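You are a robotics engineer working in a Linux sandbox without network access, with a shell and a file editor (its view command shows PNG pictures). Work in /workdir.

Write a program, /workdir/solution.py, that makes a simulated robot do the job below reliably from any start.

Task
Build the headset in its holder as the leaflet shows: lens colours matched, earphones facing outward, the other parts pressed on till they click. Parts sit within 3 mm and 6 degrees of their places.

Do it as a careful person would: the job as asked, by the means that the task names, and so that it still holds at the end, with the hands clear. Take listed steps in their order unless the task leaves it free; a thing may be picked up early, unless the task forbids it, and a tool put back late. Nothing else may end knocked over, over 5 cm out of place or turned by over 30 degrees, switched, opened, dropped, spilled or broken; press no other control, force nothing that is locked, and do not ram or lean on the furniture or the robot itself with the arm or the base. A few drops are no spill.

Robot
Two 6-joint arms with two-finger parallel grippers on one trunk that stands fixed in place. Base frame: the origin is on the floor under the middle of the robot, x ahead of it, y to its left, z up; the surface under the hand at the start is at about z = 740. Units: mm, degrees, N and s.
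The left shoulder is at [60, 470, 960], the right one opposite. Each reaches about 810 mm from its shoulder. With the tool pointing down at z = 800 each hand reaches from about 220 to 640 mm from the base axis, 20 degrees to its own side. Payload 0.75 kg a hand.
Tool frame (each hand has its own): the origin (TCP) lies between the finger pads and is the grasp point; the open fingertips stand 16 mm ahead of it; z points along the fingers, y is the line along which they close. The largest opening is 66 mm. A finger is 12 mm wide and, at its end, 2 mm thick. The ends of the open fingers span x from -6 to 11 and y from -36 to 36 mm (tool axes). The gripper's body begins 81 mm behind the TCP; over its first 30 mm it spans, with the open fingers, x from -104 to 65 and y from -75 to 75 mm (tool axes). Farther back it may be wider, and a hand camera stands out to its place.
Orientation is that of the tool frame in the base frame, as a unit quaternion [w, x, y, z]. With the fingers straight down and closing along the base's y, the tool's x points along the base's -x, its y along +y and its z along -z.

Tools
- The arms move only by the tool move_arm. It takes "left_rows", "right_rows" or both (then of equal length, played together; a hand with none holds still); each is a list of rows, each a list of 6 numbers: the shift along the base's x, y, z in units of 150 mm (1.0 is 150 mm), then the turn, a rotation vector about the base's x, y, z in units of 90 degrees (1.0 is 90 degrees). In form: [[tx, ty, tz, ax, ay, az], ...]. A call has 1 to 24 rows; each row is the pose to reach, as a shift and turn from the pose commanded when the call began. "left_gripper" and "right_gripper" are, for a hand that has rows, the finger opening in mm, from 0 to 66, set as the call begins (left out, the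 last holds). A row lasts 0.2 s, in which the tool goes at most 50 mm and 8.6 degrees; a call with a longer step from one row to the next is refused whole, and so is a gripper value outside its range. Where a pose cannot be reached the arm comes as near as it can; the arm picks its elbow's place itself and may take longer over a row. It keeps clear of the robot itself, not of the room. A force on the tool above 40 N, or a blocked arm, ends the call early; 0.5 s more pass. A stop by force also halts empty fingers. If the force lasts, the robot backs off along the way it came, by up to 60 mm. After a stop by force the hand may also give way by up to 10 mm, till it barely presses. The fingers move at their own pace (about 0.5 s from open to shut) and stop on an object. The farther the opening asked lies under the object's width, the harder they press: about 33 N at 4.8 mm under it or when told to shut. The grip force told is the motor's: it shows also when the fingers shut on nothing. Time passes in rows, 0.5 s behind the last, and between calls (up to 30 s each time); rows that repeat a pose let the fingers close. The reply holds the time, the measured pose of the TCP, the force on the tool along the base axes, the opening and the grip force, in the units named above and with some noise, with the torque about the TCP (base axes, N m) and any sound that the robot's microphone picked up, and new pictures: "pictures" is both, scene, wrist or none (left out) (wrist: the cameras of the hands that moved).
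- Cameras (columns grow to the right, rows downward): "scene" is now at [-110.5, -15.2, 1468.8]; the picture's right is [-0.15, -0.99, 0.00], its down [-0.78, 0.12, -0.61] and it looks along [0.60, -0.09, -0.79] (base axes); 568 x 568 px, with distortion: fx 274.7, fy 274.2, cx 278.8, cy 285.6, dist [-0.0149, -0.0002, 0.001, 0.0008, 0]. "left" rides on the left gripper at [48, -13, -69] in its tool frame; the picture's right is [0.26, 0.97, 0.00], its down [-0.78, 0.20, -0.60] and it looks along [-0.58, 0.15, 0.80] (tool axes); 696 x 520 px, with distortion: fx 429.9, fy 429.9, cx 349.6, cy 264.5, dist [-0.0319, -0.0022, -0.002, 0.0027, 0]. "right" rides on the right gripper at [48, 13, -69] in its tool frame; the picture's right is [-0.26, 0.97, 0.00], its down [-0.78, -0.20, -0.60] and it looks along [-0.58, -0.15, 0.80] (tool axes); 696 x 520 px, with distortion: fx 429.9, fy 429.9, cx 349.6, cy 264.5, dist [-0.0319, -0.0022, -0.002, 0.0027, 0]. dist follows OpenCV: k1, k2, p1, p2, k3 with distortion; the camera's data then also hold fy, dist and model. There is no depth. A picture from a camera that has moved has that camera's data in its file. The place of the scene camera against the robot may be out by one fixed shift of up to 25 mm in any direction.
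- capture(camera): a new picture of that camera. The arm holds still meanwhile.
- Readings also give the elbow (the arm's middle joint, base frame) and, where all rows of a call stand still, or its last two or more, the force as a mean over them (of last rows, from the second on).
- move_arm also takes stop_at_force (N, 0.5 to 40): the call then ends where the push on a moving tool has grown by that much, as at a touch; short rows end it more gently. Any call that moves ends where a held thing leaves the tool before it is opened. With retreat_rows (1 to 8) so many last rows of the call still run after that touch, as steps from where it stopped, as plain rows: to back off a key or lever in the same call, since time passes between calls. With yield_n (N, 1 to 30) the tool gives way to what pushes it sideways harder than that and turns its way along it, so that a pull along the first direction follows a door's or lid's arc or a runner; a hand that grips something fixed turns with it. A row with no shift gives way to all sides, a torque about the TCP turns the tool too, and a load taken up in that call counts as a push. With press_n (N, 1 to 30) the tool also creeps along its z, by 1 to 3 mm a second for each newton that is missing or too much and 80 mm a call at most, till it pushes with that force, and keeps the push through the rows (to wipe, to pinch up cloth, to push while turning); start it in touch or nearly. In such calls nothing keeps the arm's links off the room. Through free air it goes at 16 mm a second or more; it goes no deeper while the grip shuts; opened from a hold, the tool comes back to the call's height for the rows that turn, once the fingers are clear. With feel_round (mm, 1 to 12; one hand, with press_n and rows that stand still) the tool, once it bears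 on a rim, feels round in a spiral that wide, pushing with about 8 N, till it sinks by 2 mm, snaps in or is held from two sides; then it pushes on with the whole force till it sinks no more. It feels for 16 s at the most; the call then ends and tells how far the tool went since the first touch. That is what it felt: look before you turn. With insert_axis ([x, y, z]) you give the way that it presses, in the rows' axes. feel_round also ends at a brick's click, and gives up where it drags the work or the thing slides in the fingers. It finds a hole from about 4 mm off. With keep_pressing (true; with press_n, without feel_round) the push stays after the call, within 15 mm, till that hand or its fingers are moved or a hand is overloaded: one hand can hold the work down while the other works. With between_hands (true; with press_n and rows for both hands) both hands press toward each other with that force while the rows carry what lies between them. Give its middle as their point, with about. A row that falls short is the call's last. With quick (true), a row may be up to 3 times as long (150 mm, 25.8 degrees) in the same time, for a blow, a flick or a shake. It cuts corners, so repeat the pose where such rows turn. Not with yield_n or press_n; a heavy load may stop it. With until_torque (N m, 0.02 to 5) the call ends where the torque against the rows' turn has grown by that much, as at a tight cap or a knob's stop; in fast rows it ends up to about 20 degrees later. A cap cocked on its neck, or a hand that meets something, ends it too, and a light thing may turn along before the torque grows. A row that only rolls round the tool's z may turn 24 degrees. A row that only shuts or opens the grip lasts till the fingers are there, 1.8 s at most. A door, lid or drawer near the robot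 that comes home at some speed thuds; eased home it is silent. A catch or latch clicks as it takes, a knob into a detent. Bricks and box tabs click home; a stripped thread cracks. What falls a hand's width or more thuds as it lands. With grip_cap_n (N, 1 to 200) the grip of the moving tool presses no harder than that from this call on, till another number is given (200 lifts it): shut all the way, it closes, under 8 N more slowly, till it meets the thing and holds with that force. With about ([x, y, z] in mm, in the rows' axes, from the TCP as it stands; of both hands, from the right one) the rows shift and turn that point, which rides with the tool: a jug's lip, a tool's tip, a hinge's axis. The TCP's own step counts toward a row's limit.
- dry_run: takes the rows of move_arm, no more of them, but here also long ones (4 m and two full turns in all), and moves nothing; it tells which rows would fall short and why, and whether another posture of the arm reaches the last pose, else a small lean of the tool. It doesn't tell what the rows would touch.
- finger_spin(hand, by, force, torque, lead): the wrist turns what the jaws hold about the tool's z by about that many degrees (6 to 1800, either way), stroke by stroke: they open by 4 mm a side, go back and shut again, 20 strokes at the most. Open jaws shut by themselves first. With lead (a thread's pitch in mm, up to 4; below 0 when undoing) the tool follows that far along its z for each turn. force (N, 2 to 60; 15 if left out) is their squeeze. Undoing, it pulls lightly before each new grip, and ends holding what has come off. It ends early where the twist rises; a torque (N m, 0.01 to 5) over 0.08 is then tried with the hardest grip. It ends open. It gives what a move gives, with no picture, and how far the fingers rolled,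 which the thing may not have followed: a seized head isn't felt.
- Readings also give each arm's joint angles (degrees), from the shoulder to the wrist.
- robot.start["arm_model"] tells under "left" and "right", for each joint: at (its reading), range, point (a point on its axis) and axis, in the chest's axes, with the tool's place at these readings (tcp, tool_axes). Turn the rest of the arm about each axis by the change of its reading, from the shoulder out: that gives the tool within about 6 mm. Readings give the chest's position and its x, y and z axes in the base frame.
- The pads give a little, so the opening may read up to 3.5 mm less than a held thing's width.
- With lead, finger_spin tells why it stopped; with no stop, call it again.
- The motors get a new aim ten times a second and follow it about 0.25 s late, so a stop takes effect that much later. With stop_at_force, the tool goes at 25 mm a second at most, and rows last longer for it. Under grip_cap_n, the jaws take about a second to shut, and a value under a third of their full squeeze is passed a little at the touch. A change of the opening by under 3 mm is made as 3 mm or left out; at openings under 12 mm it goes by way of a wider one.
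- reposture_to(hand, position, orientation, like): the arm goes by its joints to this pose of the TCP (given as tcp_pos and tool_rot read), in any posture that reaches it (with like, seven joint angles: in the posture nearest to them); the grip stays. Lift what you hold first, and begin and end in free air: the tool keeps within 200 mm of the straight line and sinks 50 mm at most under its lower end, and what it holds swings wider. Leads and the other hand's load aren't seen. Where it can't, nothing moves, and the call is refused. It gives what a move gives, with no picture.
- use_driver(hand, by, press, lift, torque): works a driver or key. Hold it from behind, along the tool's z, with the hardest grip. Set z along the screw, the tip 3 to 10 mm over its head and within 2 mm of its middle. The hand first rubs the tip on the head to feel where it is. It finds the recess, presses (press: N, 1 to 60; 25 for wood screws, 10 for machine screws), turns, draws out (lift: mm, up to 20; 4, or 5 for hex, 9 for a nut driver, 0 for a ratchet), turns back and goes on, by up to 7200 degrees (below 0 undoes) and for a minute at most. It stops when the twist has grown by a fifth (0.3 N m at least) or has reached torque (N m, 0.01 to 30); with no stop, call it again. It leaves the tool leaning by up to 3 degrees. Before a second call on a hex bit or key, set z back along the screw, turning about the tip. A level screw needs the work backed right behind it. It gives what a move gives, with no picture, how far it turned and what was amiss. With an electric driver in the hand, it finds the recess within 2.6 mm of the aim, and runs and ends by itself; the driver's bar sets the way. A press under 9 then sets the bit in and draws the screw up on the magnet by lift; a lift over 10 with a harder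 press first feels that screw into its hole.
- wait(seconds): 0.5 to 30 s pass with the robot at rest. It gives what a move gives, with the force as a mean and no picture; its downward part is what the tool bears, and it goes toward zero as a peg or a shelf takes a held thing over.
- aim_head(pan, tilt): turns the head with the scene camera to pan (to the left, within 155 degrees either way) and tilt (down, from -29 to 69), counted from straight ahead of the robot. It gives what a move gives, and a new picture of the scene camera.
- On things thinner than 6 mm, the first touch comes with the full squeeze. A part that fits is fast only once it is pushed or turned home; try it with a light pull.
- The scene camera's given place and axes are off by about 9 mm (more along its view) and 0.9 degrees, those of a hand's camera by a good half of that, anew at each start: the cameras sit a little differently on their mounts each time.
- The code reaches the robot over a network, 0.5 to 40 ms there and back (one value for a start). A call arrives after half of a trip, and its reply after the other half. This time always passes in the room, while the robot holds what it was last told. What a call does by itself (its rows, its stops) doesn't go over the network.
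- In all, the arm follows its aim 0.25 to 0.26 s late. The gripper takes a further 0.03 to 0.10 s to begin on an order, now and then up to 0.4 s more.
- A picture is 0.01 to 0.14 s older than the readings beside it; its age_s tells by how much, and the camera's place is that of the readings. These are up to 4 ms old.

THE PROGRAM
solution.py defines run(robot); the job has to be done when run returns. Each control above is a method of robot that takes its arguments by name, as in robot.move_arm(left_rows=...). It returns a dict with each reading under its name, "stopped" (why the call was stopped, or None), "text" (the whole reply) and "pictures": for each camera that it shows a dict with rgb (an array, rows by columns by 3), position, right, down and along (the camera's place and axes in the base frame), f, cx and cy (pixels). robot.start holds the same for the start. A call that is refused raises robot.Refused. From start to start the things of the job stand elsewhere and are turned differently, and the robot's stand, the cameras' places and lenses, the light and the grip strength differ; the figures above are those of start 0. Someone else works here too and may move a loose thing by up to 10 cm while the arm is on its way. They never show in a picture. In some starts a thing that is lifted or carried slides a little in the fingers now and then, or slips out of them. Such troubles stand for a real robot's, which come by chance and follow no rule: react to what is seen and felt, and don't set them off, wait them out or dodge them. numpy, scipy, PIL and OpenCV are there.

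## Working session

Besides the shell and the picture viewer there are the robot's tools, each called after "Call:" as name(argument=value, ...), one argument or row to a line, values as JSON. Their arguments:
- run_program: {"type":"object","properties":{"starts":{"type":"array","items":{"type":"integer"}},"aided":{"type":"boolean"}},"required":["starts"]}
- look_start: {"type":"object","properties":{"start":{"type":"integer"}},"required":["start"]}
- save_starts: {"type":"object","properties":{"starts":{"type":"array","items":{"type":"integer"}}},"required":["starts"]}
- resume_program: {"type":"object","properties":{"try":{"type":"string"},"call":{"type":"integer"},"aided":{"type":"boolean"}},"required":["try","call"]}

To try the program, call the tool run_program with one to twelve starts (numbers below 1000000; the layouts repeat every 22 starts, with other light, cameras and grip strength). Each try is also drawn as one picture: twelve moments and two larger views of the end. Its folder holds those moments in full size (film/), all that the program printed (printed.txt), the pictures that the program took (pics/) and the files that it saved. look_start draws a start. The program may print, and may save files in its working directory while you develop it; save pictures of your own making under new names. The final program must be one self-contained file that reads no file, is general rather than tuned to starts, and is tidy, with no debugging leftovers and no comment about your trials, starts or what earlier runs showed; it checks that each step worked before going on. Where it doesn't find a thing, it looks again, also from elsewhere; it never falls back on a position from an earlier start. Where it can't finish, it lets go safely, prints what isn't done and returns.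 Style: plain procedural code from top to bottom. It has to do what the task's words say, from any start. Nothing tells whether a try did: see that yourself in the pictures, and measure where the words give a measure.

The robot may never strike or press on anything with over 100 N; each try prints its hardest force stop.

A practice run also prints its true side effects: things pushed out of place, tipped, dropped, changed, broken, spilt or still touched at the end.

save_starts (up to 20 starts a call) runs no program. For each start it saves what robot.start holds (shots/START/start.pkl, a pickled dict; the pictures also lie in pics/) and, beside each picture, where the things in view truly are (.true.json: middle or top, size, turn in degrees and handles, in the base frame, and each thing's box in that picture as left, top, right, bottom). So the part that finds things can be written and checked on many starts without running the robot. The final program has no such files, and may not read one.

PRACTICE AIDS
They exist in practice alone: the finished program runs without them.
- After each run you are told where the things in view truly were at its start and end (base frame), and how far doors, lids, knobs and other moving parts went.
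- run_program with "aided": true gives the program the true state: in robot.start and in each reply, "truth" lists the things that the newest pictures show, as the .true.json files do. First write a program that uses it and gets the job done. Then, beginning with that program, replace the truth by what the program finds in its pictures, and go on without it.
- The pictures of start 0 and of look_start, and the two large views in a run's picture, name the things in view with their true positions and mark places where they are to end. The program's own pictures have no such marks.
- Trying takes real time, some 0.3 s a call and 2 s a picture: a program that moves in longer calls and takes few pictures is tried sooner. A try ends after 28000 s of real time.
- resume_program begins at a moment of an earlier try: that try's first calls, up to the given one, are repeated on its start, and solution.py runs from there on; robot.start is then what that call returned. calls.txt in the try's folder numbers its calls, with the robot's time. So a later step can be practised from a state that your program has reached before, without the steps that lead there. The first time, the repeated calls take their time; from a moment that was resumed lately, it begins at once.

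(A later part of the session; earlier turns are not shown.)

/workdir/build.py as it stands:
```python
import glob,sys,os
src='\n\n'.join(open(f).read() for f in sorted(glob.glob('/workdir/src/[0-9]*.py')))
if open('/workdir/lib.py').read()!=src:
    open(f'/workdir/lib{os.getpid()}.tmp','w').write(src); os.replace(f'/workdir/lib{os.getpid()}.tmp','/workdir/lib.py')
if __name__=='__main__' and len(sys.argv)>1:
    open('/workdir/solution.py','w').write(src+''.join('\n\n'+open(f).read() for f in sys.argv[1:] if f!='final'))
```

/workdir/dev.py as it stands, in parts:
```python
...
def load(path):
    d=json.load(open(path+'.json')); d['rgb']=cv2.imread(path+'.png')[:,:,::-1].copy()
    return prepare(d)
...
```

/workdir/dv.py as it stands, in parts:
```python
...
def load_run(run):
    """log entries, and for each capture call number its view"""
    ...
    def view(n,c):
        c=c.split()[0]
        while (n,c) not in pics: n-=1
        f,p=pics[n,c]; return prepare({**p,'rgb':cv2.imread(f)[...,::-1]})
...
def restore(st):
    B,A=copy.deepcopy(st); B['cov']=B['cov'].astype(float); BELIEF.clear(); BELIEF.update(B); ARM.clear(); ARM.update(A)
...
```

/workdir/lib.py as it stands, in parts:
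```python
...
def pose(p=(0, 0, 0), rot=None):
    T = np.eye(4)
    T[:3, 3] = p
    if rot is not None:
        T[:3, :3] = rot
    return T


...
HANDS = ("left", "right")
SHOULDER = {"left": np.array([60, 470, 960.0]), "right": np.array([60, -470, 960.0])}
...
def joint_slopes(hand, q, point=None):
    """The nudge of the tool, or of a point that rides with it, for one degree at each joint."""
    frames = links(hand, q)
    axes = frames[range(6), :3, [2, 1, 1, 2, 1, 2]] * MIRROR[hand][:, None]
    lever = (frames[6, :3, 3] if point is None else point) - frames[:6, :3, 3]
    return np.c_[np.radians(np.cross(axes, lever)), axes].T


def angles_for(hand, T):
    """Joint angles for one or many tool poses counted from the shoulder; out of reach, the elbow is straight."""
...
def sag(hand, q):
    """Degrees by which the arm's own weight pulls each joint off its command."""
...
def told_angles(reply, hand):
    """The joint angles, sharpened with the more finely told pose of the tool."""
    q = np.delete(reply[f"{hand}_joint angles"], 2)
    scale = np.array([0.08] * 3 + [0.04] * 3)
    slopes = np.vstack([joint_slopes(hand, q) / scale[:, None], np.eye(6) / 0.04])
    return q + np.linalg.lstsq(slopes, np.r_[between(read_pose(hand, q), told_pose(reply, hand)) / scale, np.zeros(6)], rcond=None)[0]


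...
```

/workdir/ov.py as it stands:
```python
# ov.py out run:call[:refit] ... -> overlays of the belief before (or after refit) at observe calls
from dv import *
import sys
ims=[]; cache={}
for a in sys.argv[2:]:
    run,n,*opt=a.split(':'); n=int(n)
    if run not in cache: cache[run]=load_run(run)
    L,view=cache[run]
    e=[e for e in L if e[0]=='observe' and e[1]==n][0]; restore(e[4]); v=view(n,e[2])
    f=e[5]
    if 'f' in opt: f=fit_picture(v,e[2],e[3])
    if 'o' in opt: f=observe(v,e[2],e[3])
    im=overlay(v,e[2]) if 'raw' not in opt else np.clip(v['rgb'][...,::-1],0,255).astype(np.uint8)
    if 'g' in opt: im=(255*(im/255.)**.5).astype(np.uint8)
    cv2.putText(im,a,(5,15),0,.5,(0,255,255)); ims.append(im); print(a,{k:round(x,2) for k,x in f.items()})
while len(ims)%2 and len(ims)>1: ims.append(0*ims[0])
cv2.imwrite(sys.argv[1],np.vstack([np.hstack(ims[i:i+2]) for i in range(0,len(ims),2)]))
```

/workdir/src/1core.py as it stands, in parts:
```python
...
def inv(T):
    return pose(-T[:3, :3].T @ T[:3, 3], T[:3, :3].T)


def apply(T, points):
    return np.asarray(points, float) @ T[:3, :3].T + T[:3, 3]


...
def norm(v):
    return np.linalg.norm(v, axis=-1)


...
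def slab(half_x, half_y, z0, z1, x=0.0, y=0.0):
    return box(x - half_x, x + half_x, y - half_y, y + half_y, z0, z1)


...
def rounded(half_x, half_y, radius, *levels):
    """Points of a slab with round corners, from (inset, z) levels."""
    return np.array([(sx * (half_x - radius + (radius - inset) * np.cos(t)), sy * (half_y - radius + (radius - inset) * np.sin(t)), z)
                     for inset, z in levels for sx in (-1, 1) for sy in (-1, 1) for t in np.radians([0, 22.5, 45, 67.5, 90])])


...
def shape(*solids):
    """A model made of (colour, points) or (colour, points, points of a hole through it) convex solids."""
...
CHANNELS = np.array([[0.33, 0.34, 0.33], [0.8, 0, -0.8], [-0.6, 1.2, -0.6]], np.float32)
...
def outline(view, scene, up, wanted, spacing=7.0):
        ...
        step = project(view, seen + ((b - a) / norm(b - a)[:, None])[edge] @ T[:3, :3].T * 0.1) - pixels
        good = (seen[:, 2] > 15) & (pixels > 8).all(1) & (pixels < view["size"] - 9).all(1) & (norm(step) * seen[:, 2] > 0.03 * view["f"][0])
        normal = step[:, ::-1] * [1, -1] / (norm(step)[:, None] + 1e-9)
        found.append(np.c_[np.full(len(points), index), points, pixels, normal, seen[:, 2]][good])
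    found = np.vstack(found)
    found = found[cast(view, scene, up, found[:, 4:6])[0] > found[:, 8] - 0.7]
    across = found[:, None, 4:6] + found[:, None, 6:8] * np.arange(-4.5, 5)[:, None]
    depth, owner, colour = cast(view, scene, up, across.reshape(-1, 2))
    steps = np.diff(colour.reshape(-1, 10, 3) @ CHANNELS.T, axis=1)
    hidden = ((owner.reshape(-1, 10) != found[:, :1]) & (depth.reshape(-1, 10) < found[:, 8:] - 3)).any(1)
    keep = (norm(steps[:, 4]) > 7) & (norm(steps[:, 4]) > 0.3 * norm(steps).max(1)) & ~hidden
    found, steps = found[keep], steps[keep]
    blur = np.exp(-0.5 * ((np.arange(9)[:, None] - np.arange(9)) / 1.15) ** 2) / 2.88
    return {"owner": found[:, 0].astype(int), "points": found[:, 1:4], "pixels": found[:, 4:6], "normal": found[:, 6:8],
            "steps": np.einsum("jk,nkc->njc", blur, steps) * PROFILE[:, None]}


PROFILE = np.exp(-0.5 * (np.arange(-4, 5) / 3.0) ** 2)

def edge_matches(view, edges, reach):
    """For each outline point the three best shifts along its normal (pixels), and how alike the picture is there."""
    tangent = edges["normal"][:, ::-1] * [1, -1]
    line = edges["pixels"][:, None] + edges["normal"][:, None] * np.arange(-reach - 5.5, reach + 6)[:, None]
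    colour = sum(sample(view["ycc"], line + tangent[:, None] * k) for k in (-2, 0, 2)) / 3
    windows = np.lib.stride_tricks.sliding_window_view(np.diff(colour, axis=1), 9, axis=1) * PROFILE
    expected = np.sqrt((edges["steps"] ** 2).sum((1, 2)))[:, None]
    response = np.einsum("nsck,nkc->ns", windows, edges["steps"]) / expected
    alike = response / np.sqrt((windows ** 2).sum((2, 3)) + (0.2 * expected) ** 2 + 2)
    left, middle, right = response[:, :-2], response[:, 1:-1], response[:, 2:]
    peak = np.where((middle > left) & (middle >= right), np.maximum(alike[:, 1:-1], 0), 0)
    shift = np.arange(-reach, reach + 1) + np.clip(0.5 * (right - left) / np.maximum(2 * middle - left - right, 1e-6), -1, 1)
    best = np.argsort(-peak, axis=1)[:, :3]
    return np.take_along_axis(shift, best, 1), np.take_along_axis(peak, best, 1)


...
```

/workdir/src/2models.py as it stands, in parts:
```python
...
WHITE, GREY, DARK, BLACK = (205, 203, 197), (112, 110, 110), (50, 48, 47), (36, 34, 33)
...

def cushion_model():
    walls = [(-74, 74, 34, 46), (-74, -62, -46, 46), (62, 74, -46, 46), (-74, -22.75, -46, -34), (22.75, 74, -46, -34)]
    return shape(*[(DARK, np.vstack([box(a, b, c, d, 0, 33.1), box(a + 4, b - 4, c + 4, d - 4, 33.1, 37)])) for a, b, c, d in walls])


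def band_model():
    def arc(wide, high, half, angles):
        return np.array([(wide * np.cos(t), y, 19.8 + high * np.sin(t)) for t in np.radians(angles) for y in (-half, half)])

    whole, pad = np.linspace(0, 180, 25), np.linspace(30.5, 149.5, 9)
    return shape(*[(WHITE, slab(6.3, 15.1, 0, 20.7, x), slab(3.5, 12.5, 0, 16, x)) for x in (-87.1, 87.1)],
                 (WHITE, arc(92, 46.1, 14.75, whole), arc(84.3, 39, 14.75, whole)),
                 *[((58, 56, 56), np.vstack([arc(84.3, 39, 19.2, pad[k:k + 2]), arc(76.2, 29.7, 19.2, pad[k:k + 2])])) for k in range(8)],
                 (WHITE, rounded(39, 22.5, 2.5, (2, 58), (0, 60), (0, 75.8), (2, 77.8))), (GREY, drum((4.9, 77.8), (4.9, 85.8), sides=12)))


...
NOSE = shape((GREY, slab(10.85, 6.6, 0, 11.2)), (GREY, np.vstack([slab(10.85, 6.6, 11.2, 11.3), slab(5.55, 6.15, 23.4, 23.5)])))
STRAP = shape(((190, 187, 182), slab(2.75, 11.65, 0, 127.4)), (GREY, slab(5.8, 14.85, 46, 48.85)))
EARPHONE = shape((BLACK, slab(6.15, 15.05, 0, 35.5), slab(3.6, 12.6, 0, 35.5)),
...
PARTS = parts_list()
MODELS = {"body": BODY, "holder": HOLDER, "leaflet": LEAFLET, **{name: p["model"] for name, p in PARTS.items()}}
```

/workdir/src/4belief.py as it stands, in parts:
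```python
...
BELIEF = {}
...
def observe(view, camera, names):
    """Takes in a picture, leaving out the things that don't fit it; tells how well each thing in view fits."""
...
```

View /workdir/v/a.png

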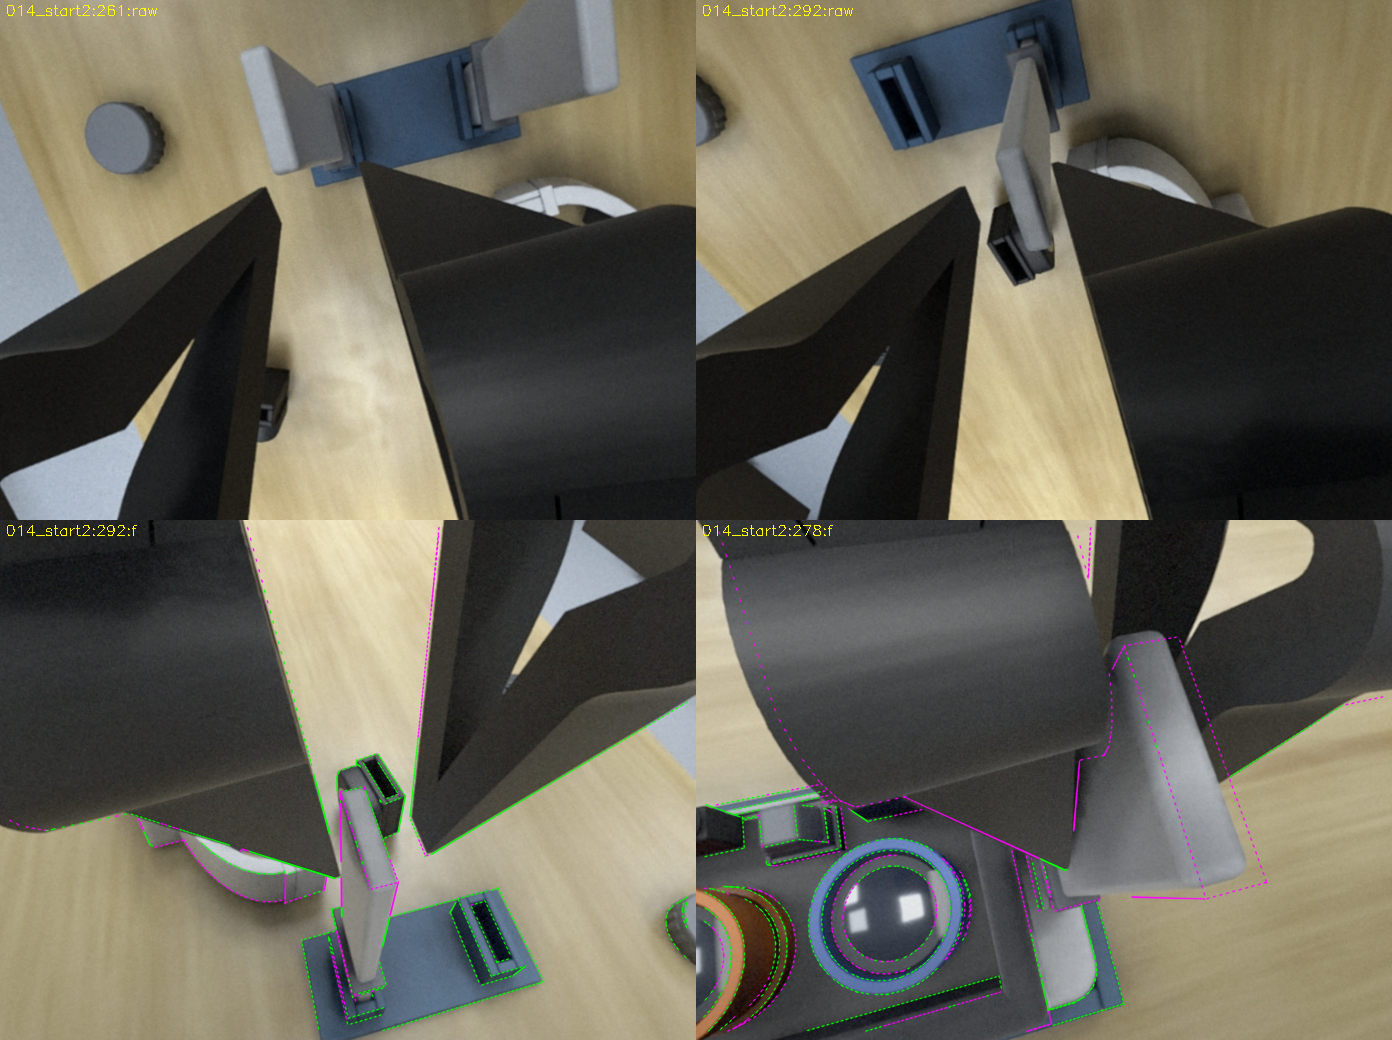

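```bash
cd /workdir && cp -r src src_v1 && python3 - <<'E'
import re
p='src/1core.py'; s=open(p).read()
old=s[s.index("    steps = np.diff(colour.reshape(-1, 10, 3) @ CHANNELS.T, axis=1)"):s.index("PROFILE = np.exp")]
new='''    colour = colour.reshape(-1, 10, 3) @ CHANNELS.T
    steps = np.diff(colour, axis=1)
    hidden = ((owner.reshape(-1, 10) != found[:, :1]) & (depth.reshape(-1, 10) < found[:, 8:] - 3)).any(1)
    keep = (norm(steps[:, 4]) > 7) & (norm(steps[:, 4]) > 0.3 * norm(steps).max(1)) & ~hidden
    found, steps, colour = found[keep], steps[keep], colour[keep]
    # Between two colours of like brightness, the light decides which is the darker: there brightness counts for little.
    gain = np.ones((len(found), 3))
    gain[:, 0] = np.clip(np.maximum(np.abs(np.log(colour[:, 5, 0] / colour[:, 4, 0])) / 0.8, 1.5 - norm(steps[:, 4, 1:]) / 30), 0.25, 1)
    blur = np.exp(-0.5 * ((np.arange(9)[:, None] - np.arange(9)) / 1.15) ** 2) / 2.88
    return {"owner": found[:, 0].astype(int), "points": found[:, 1:4], "pixels": found[:, 4:6], "normal": found[:, 6:8], "gain": gain,
            "steps": np.einsum("jk,nkc->njc", blur, steps) * PROFILE[:, None] * gain[:, None]}


'''
s=s.replace(old,new)
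s=s.replace('for k in (-2, 0, 2)) / 3\n','for k in (-2, 0, 2)) / 3 * edges["gain"][:, None]\n')
open(p,'w').write(s)
p='src/2models.py'; s=open(p).read()
old=s[s.index("def cushion_model"):s.index("def band_model")]
new='''def cushion_model(squash=np.eye(4)):
    walls = [(73.8, 5.9, 0, 40), (5.9, 45.9, -67.9, 0), (5.9, 45.9, 67.9, 0), (25.8, 5.9, -48, -40), (25.8, 5.9, 48, -40)]
    pads = [rounded(a, b, 5, (1, 24.8), (0, 27.8), (0, 32.6), (1.3, 35.5), (4.2, 36.8)) + [x, y, 0] for a, b, x, y in walls]
    return shape(*[(BLACK, apply(squash, slab(a, b, 0, 24.8, x, y))) for a, b, x, y in walls], *[((62, 61, 62), apply(squash, pad)) for pad in pads])


'''
s=s.replace(old,new)
s=s.replace('STRAP = shape(((190, 187, 182), slab(2.75, 11.65, 0, 127.4)), (GREY, slab(5.8, 14.85, 46, 48.85)))',
 'STRAP = shape(((170, 168, 165), rounded(2.95, 11.9, 1.4, (0, 0), (0, 126.5), (0.4, 127.5), (1.3, 127.9))), (GREY, slab(5.8, 14.85, 46, 48.85)))')
open(p,'w').write(s)
E
cat > t_obs.py <<'E'
# t_obs.py run from to : replay observes, old vs new fits
from dv import *
import sys,collections
tot=collections.defaultdict(list)
for a in sys.argv[1:]:
    run,lo,hi=a.split(':'); L,view=load_run(run)
    for e in L:
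        if e[0]=='observe' and int(lo)<=e[1]<=int(hi):
            restore(e[4]); v=view(e[1],e[2])
            if BELIEF['parent'].get('face cushion') in HANDS:
                G=BELIEF['pose']['face cushion']; MODELS['face cushion']=cushion_model(inv(G)@np.diag([1,.76,1,1])@G)
            else: MODELS['face cushion']=PARTS['face cushion']['model']
            f=observe(v,e[2],e[3])
            for k in f:
                if k in e[5]: tot[k+(' held' if BELIEF['parent'].get(k) in HANDS else ' built' if BELIEF['parent'].get(k)=='body' else '')].append((e[5][k],f[k]))
for k,v in sorted(tot.items()):
    v=np.array(v); print(f'{k:28s}',len(v),v.mean(0),(v<.42).sum(0))
E
python3 build.py; export OMP_NUM_THREADS=1; (time python3 t_obs.py 014_start2:208:347 > v/o1.txt 2>&1 &  python3 t_obs.py 014_start0:200:290 > v/o2.txt 2>&1; wait); cat v/o1.txt v/o2.txt
```

```text
blue lens barrel built       14 [0.38 0.39] [10  9]
blue lens ring built         14 [0.78 0.79] [0 0]
body                         18 [0.58 0.58] [3 3]
face cushion                 5 [0.56 0.53] [0 1]
face cushion built           11 [0.55 0.55] [1 0]
face cushion held            7 [0.44 0.37] [2 4]
head band                    8 [0.59 0.62] [1 1]
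head band held               4 [0.46 0.47] [0 0]
holder built                 25 [0.7  0.72] [0 0]
left earphone                4 [0.81 0.8 ] [0 0]
left strap arm               2 [0.63 0.72] [0 0]
left strap arm built         6 [0.67 0.69] [0 0]
left strap arm held          5 [0.4  0.48] [2 2]
nose guard built             12 [0.6  0.61] [0 0]
orange lens barrel built     9 [0.44 0.44] [3 4]
orange lens ring built       13 [0.71 0.72] [0 0]
right earphone               4 [0.79 0.79] [0 0]
right earphone built         1 [0.26 0.25] [1 1]
right earphone held          5 [0.65 0.65] [0 0]
right strap arm              9 [0.65 0.7 ] [1 0]
strap dial                   4 [0.8 0.8] [0 0]
blue lens barrel built       12 [0.46 0.48] [6 6]
blue lens ring built         12 [0.67 0.71] [0 0]
body                         21 [0.63 0.62] [1 1]
face cushion                 4 [0.54 0.5 ] [1 1]
face cushion built           5 [0.46 0.5 ] [1 1]
face cushion held            5 [0.26 0.31] [3 3]
holder built                 20 [0.57 0.58] [6 6]
left earphone                8 [0.7 0.7] [0 0]
left earphone held           5 [0.65 0.64] [0 0]
left strap arm               1 [0.39 0.6 ] [1 0]
nose guard built             13 [0.59 0.6 ] [0 0]
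orange lens barrel built     11 [0.45 0.46] [5 4]
orange lens ring             2 [0.62 0.7 ] [0 0]
orange lens ring built       9 [0.7  0.71] [1 1]
orange lens ring held        5 [0.59 0.64] [0 0]
right earphone               2 [0.57 0.57] [1 1]
right strap arm              4 [0.64 0.7 ] [1 0]
strap dial                   4 [0.72 0.71] [0 0]
real	0m14.335s
user	0m14.058s
sys	0m0.115s
```

```bash
cd /workdir && export OMP_NUM_THREADS=1 && sed -i 's/    f=e\[5\]$/    f=e[5]\n    if BELIEF["parent"].get("face cushion") in HANDS: G=BELIEF["pose"]["face cushion"]; MODELS["face cushion"]=cushion_model(inv(G)@np.diag([1,.76,1,1])@G)\n    else: MODELS["face cushion"]=PARTS["face cushion"]["model"]\n    if "d" in opt: [doubt(held_by(h),SLIP*2,PAD) for h in HANDS if held_by(h)]/' ov.py && grep -E "obs.*face cushion|held|PLAN face|set down" runs/014_start2/notes.txt | sed -n '/^\[20[89]/,/^\[25/p' | cut -c1-150; python3 ov.py v/a.png 014_start2:211:f:g 014_start2:218:f:g:d 014_start2:239:f:g:d 014_start2:241:f:g:d
```

```text
[208 ] PLAN face cushion 2.27 left 181 None
[211 ] obs left camera {'face cushion': 0.53}
[213 ] obs left camera {'face cushion': 0.63}
[218 ] obs left camera {'face cushion': 0.52}
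[218 ] held 8.2 [-0.81 -0.54 -0.14 -1.47  0.54 -0.18]
[220 ] obs left camera {'face cushion': 0.46}
[225 ] obs left camera {'face cushion': 0.44}
[225 ] set down [ 2.11 -2.31  0.01 -0.   -0.26 -0.11] [([321.0, -56.0, 759.0], 1.0, 0)]
[225 ] PLAN face cushion 0.16 right 109 body
[229 ] obs right camera {'face cushion': 0.61, 'body': 0.67, 'holder': 0.73}
[231 ] obs right camera {'face cushion': 0.6, 'holder': 0.75}
[239 ] obs right camera {'face cushion': 0.52, 'body': 0.55}
[239 ] held 8.2 [-1.09 -1.75 -0.88  1.69  1.31 -0.06]
[241 ] obs right camera {'body': 0.44, 'face cushion': 0.43, 'blue lens ring': 0.82, 'nose guard': 0.49, 'holder': 0.51, 'right strap ar': 0.57, 'oran
[243 ] obs right camera {'blue lens ring': 0.79, 'holder': 0.57, 'nose guard': 0.51, 'right strap ar': 0.58, 'orange lens ri': 0.75, 'head band': 0.78
[249 ] obs right camera {'blue lens ring': 0.78, 'holder': 0.45, 'nose guard': 0.57, 'orange lens ri': 0.44, 'right strap ar': 0.69, 'body': 0.36, 'bl
[256 ] obs right camera {'blue lens ring': 0.79, 'face cushion': 0.42, 'holder': 0.48, 'nose guard': 0.54, 'orange lens ri': 0.46, 'right strap ar': 0
014_start2:211:f:g {'face cushion': 0.53}
014_start2:218:f:g:d {'face cushion': 0.74}
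014_start2:239:f:g:d {'face cushion': 0.7, 'body': 0.55}
014_start2:241:f:g:d {'body': 0.44, 'face cushion': 0.38, 'blue lens ring': 0.82, 'blue lens barrel': 0.32, 'nose guard': 0.51, 'holder': 0.56, 'right strap arm': 0.63, 'orange lens ring': 0.69, 'head band': 0.83}
```

View /workdir/v/a.png

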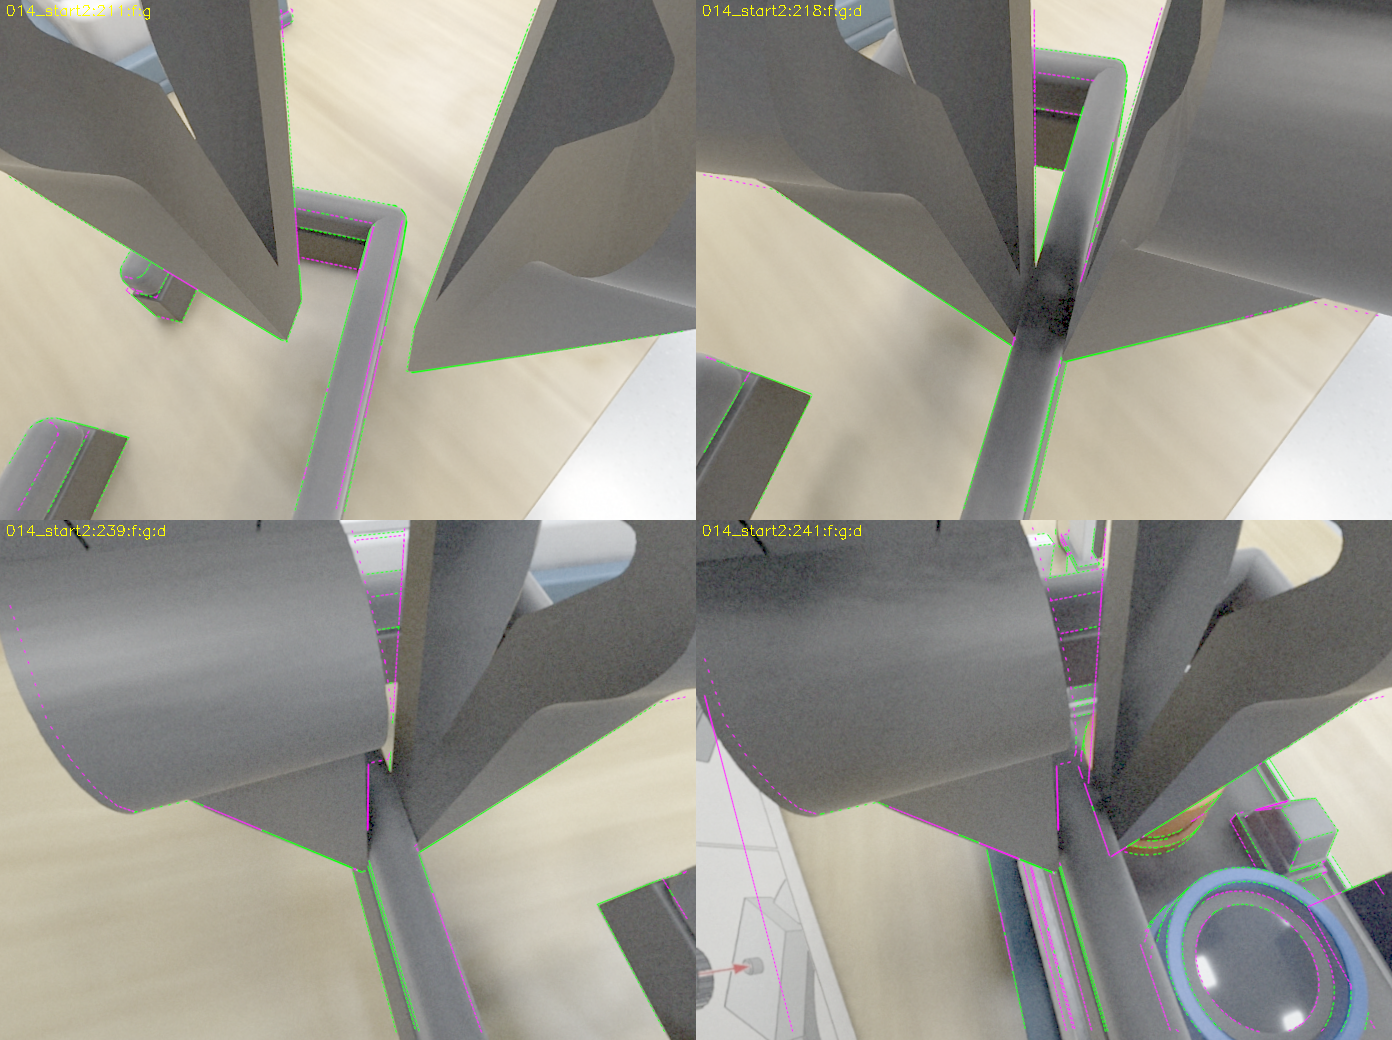

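```bash
cd /workdir && export OMP_NUM_THREADS=1 && cat > an9.py <<'E'
from dv import *
import sys
for run in sys.argv[1:]:
    L=pickle.load(open(f'runs/{run}/log.pkl','rb')); calls=[e for e in L if e[0]=='call']
    for hand in HANDS:
        D=[]
        for e,nx in zip(calls,calls[1:]):
            r=e[4]
            if e[2]=='move_arm' and hand+'_rows' in e[3] and not r['stopped'] and hand in nx[5] and nx[5][hand] is not None:
                q=told_angles(r,hand); cmd=angles_for(hand,pose(-SHOULDER[hand])@nx[5][hand])
                J=joint_slopes(hand,q); tau=np.degrees(J[:3].T@r[hand+'_ft_force'])/1000+J[3:].T@r[hand+'_ft_torque']
                D.append(np.r_[cmd+sag(hand,q)-q,-tau,r[hand+'_ft_force'][2]])
        D=np.array(D)
        if len(D)>20:
            big=np.abs(D[:,12])>8
            if big.sum()<3: continue
            fits=[np.polyfit(D[:,6+j],D[:,j],1) for j in range(6)]
            print(run,hand,len(D),big.sum(),'soft',np.array([f[0] for f in fits]),'off',np.array([f[1] for f in fits]),'res',np.array([np.std(D[:,j]-np.polyval(f,D[:,6+j])) for j,f in enumerate(fits)]))
E
python3 an9.py 014_start0 014_start2 014_start5 014_start21
```

```text
014_start0 left 57 5 soft [0.13 0.24 0.22 0.5  0.24 2.8 ] off [-0.18 -0.07  0.09 -0.03  0.22 -0.08] res [0.2  0.63 0.4  0.24 0.59 0.3 ]
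014_start0 right 190 15 soft [0.19 0.28 0.2  0.65 0.07 2.37] off [ 0.14  0.13  0.23  0.02 -0.16 -0.07] res [0.3  0.59 0.69 0.35 0.51 0.36]
014_start2 right 238 28 soft [0.15 0.26 0.2  0.68 0.02 1.03] off [-0.15  0.24  0.16 -0.13 -0.22  0.06] res [0.43 0.69 0.75 0.36 0.75 0.48]
014_start5 left 125 14 soft [0.14 0.23 0.22 0.78 0.11 2.88] off [-0.15  0.   -0.14  0.11  0.18 -0.15] res [0.2  0.61 0.34 0.23 0.42 0.27]
014_start21 left 69 6 soft [0.17 0.21 0.21 0.52 0.15 3.12] off [ 0.05  0.17 -0.36  0.05  0.3  -0.12] res [0.22 0.71 0.54 0.29 0.57 0.26]
014_start21 right 100 10 soft [0.15 0.29 0.17 0.22 0.01 3.18] off [-0.03  0.18 -0.18  0.    0.25  0.05] res [0.2  0.72 0.36 0.17 0.42 0.2 ]
```

```bash
cd /workdir && export OMP_NUM_THREADS=1 && cat > an9.py <<'E'
from dv import *
import sys
for run,lo,hi in (('014_start0',133,138),('014_start0',163,166),('014_start5',136,141),('014_start5',166,171),('014_start2',279,285)):
    L=pickle.load(open(f'runs/{run}/log.pkl','rb')); calls=[e for e in L if e[0]=='call']
    for hand in HANDS:
        for e,nx in zip(calls,calls[1:]):
            r=e[4]
            if e[2]=='move_arm' and hand+'_rows' in e[3] and lo<=e[1]<=hi:
                q=told_angles(r,hand); cmd=angles_for(hand,pose(-SHOULDER[hand])@nx[5][hand])
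                J=joint_slopes(hand,q); tau=np.degrees(J[:3].T@r[hand+'_ft_force'])/1000+J[3:].T@r[hand+'_ft_torque']
                print(run[4:],e[1],hand[0],q.round(0),'lag',cmd+sag(hand,q)-q,'tau',-tau,r[hand+'_ft_force'])
E
python3 an9.py
```

```text
start0 133 l [ 52.  56.  51.  17.  44. 148.] lag [-0.49  0.24  0.36  0.23  0.83 -0.51] tau [-1.06 -1.33 -1.07 -0.04 -0.34  0.01] [-2.8, 0.9, -1.9]
start0 134 l [ 52.  56.  51.  17.  44. 148.] lag [-0.5   1.01  0.8  -0.1   1.18 -0.44] tau [-0.18  6.37  5.72 -0.54  2.57 -0.04] [6.6, -10.0, 7.2]
start0 135 l [ 51.  56.  51.  17.  44. 148.] lag [-0.43  1.76  1.47 -0.64  1.35 -0.15] tau [-0.69  6.97  5.77 -0.66  2.64 -0.14] [4.1, -8.5, 8.0]
start0 136 l [ 52.  57.  50.  17.  44. 148.] lag [-0.48  2.33  2.47 -0.68  1.37 -0.46] tau [ 0.04 11.83  9.91 -0.9   4.35 -0.12] [10.0, -14.7, 13.9]
start0 137 l [ 52.  57.  51.  16.  43. 148.] lag [-0.67  3.43  2.02 -0.53  2.89 -0.6 ] tau [-0.86 12.04  8.87 -0.93  3.49  0.04] [4.5, -8.9, 15.2]
start0 138 l [ 51.  56.  51.  18.  43. 147.] lag [-0.37 -0.09 -0.23 -0.19  0.76  0.2 ] tau [-1.02 -1.13  0.13 -0.03  0.59 -0.02] [0.9, -4.5, -2.8]
start0 163 r [39. 40. 76.  2. 63. 23.] lag [ 0.3   1.09 -0.03 -0.06  0.27  0.43] tau [ 0.57  2.47 -0.42  0.17 -1.18  0.07] [-4.7, -5.5, 6.4]
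start0 164 r [39. 40. 77.  2. 63. 24.] lag [ 0.27  1.71  0.31 -0.05  0.07  0.35] tau [ 0.08  5.26  1.06  0.02 -1.31  0.06] [-5.0, -4.5, 12.2]
start0 165 r [39. 40. 76.  2. 63. 23.] lag [ 0.27  2.04  0.83 -0.13 -0.01  0.46] tau [ 0.66  8.2   3.22  0.08 -0.74  0.1 ] [-2.6, -4.1, 17.1]
start0 166 r [39. 40. 77.  2. 62. 24.] lag [ 0.3   0.8  -0.12  0.01  0.09  0.27] tau [-0.24  1.45 -1.35 -0.13 -1.55  0.06] [-6.7, -5.1, 5.0]
start5 136 l [  50.   58.   43.   -7.   63. -158.] lag [-0.4   0.29  0.07  0.59  0.87 -0.57] tau [-0.01 -0.25 -0.35  0.02 -0.13 -0.06] [-1.4, 1.4, -0.4]
start5 137 l [  50.   58.   42.   -7.   63. -158.] lag [-0.38  0.84  0.75  0.68  0.81 -0.74] tau [-0.07  3.65  3.42  0.19  1.88 -0.09] [5.1, -6.0, 3.7]
start5 138 l [  49.   58.   42.   -7.   63. -158.] lag [-0.22  1.62  1.1   0.41  1.21 -0.44] tau [ 0.03  6.37  4.56  0.22  1.74 -0.14] [3.7, -4.3, 8.4]
start5 139 l [  49.   59.   42.   -7.   63. -158.] lag [-0.23  2.3   1.68  0.65  1.39 -0.44] tau [ 0.18  9.02  4.98  0.32  1.02 -0.12] [-0.7, 1.0, 13.6]
start5 140 l [  50.   59.   42.   -7.   62. -158.] lag [-0.34  2.9   2.05  1.09  1.83 -0.76] tau [-0.05 12.78  9.91  0.74  4.18 -0.17] [10.9, -12.7, 16.0]
start5 141 l [  50.   59.   43.   -7.   62. -158.] lag [-0.38 -0.27  0.01  0.38  0.36 -0.62] tau [ 0.17  0.26  1.21  0.11  1.08 -0.08] [4.5, -4.8, -0.9]
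start5 166 l [  45.   52.   53.   -6.   67. -147.] lag [-0.3   0.17  0.2   0.22  0.17 -0.33] tau [ 0.42  1.24  0.76  0.17  0.22 -0.05] [0.5, 0.4, 1.8]
start5 167 l [  45.   51.   53.   -6.   67. -147.] lag [-0.42  1.06  0.42  0.76  0.35 -0.55] tau [ 0.24  4.79  3.28  0.27  0.94 -0.01] [2.6, -1.9, 7.2]
start5 168 l [  45.   52.   53.   -6.   67. -147.] lag [-0.37  1.67  1.06  0.73  0.36 -0.7 ] tau [-0.73  7.75  4.92  0.06  1.15 -0.04] [1.5, -3.2, 12.1]
start5 169 l [  45.   52.   53.   -6.   67. -147.] lag [-0.31  2.27  1.73  0.72  0.22 -0.36] tau [ 0.37 11.53  7.39  0.57  1.68 -0.07] [4.5, -3.6, 18.1]
start5 170 l [  45.   52.   53.   -5.   66. -147.] lag [-0.21  3.04  1.84  0.6   0.89 -0.45] tau [ 0.03 13.61  9.18  0.51  2.4  -0.11] [6.5, -6.4, 20.9]
start5 171 l [  45.   52.   53.   -6.   66. -147.] lag [-0.43 -0.07 -0.12  0.43  0.29 -0.37] tau [-0.55  2.07  3.05  0.12  1.86 -0.06] [6.4, -7.6, 1.5]
start2 279 r [  50.   48.   52.  -13.   66. -122.] lag [ 0.39  0.66 -0.52  0.03  0.94 -0.24] tau [ 1.01 -1.42 -2.39  0.02 -1.48 -0.15] [-5.2, -7.6, -1.7]
start2 280 r [  50.   48.   53.  -14.   65. -121.] lag [ 0.18  0.6  -0.28  0.24  0.14 -0.59] tau [ 0.96 -0.93 -2.49  0.05 -1.9  -0.04] [-6.1, -8.6, -0.2]
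start2 281 r [  50.   48.   54.  -14.   64. -121.] lag [ 0.16  2.33 -0.28  0.73  1.04 -0.29] tau [ 0.41  6.61  2.14  0.59 -1.02 -0.02] [-5.3, -6.3, 12.1]
start2 282 r [  50.   48.   53.  -14.   64. -121.] lag [ 0.15  2.8   0.74  0.99  0.79 -0.14] tau [ 0.7   9.78  4.22  1.04 -0.5   0.02] [-4.0, -5.7, 17.0]
start2 283 r [  50.   48.   53.  -14.   64. -121.] lag [ 0.17  3.59  1.07  1.34  0.97 -0.41] tau [ 0.09 12.3   5.42  1.07 -0.37  0.01] [-5.9, -6.3, 21.0]
start2 284 r [  50.   48.   53.  -14.   64. -121.] lag [ 0.19  4.44  1.26  1.66  1.34 -0.41] tau [ 0.3  14.19  6.88  1.39  0.1   0.03] [-4.2, -5.0, 23.9]
start2 285 r [  50.   48.   53.  -14.   64. -121.] lag [ 0.26  1.1  -0.68  0.11  0.57 -0.2 ] tau [ 0.78  0.03 -1.99  0.03 -1.85 -0.1 ] [-6.5, -8.4, 1.4]
```

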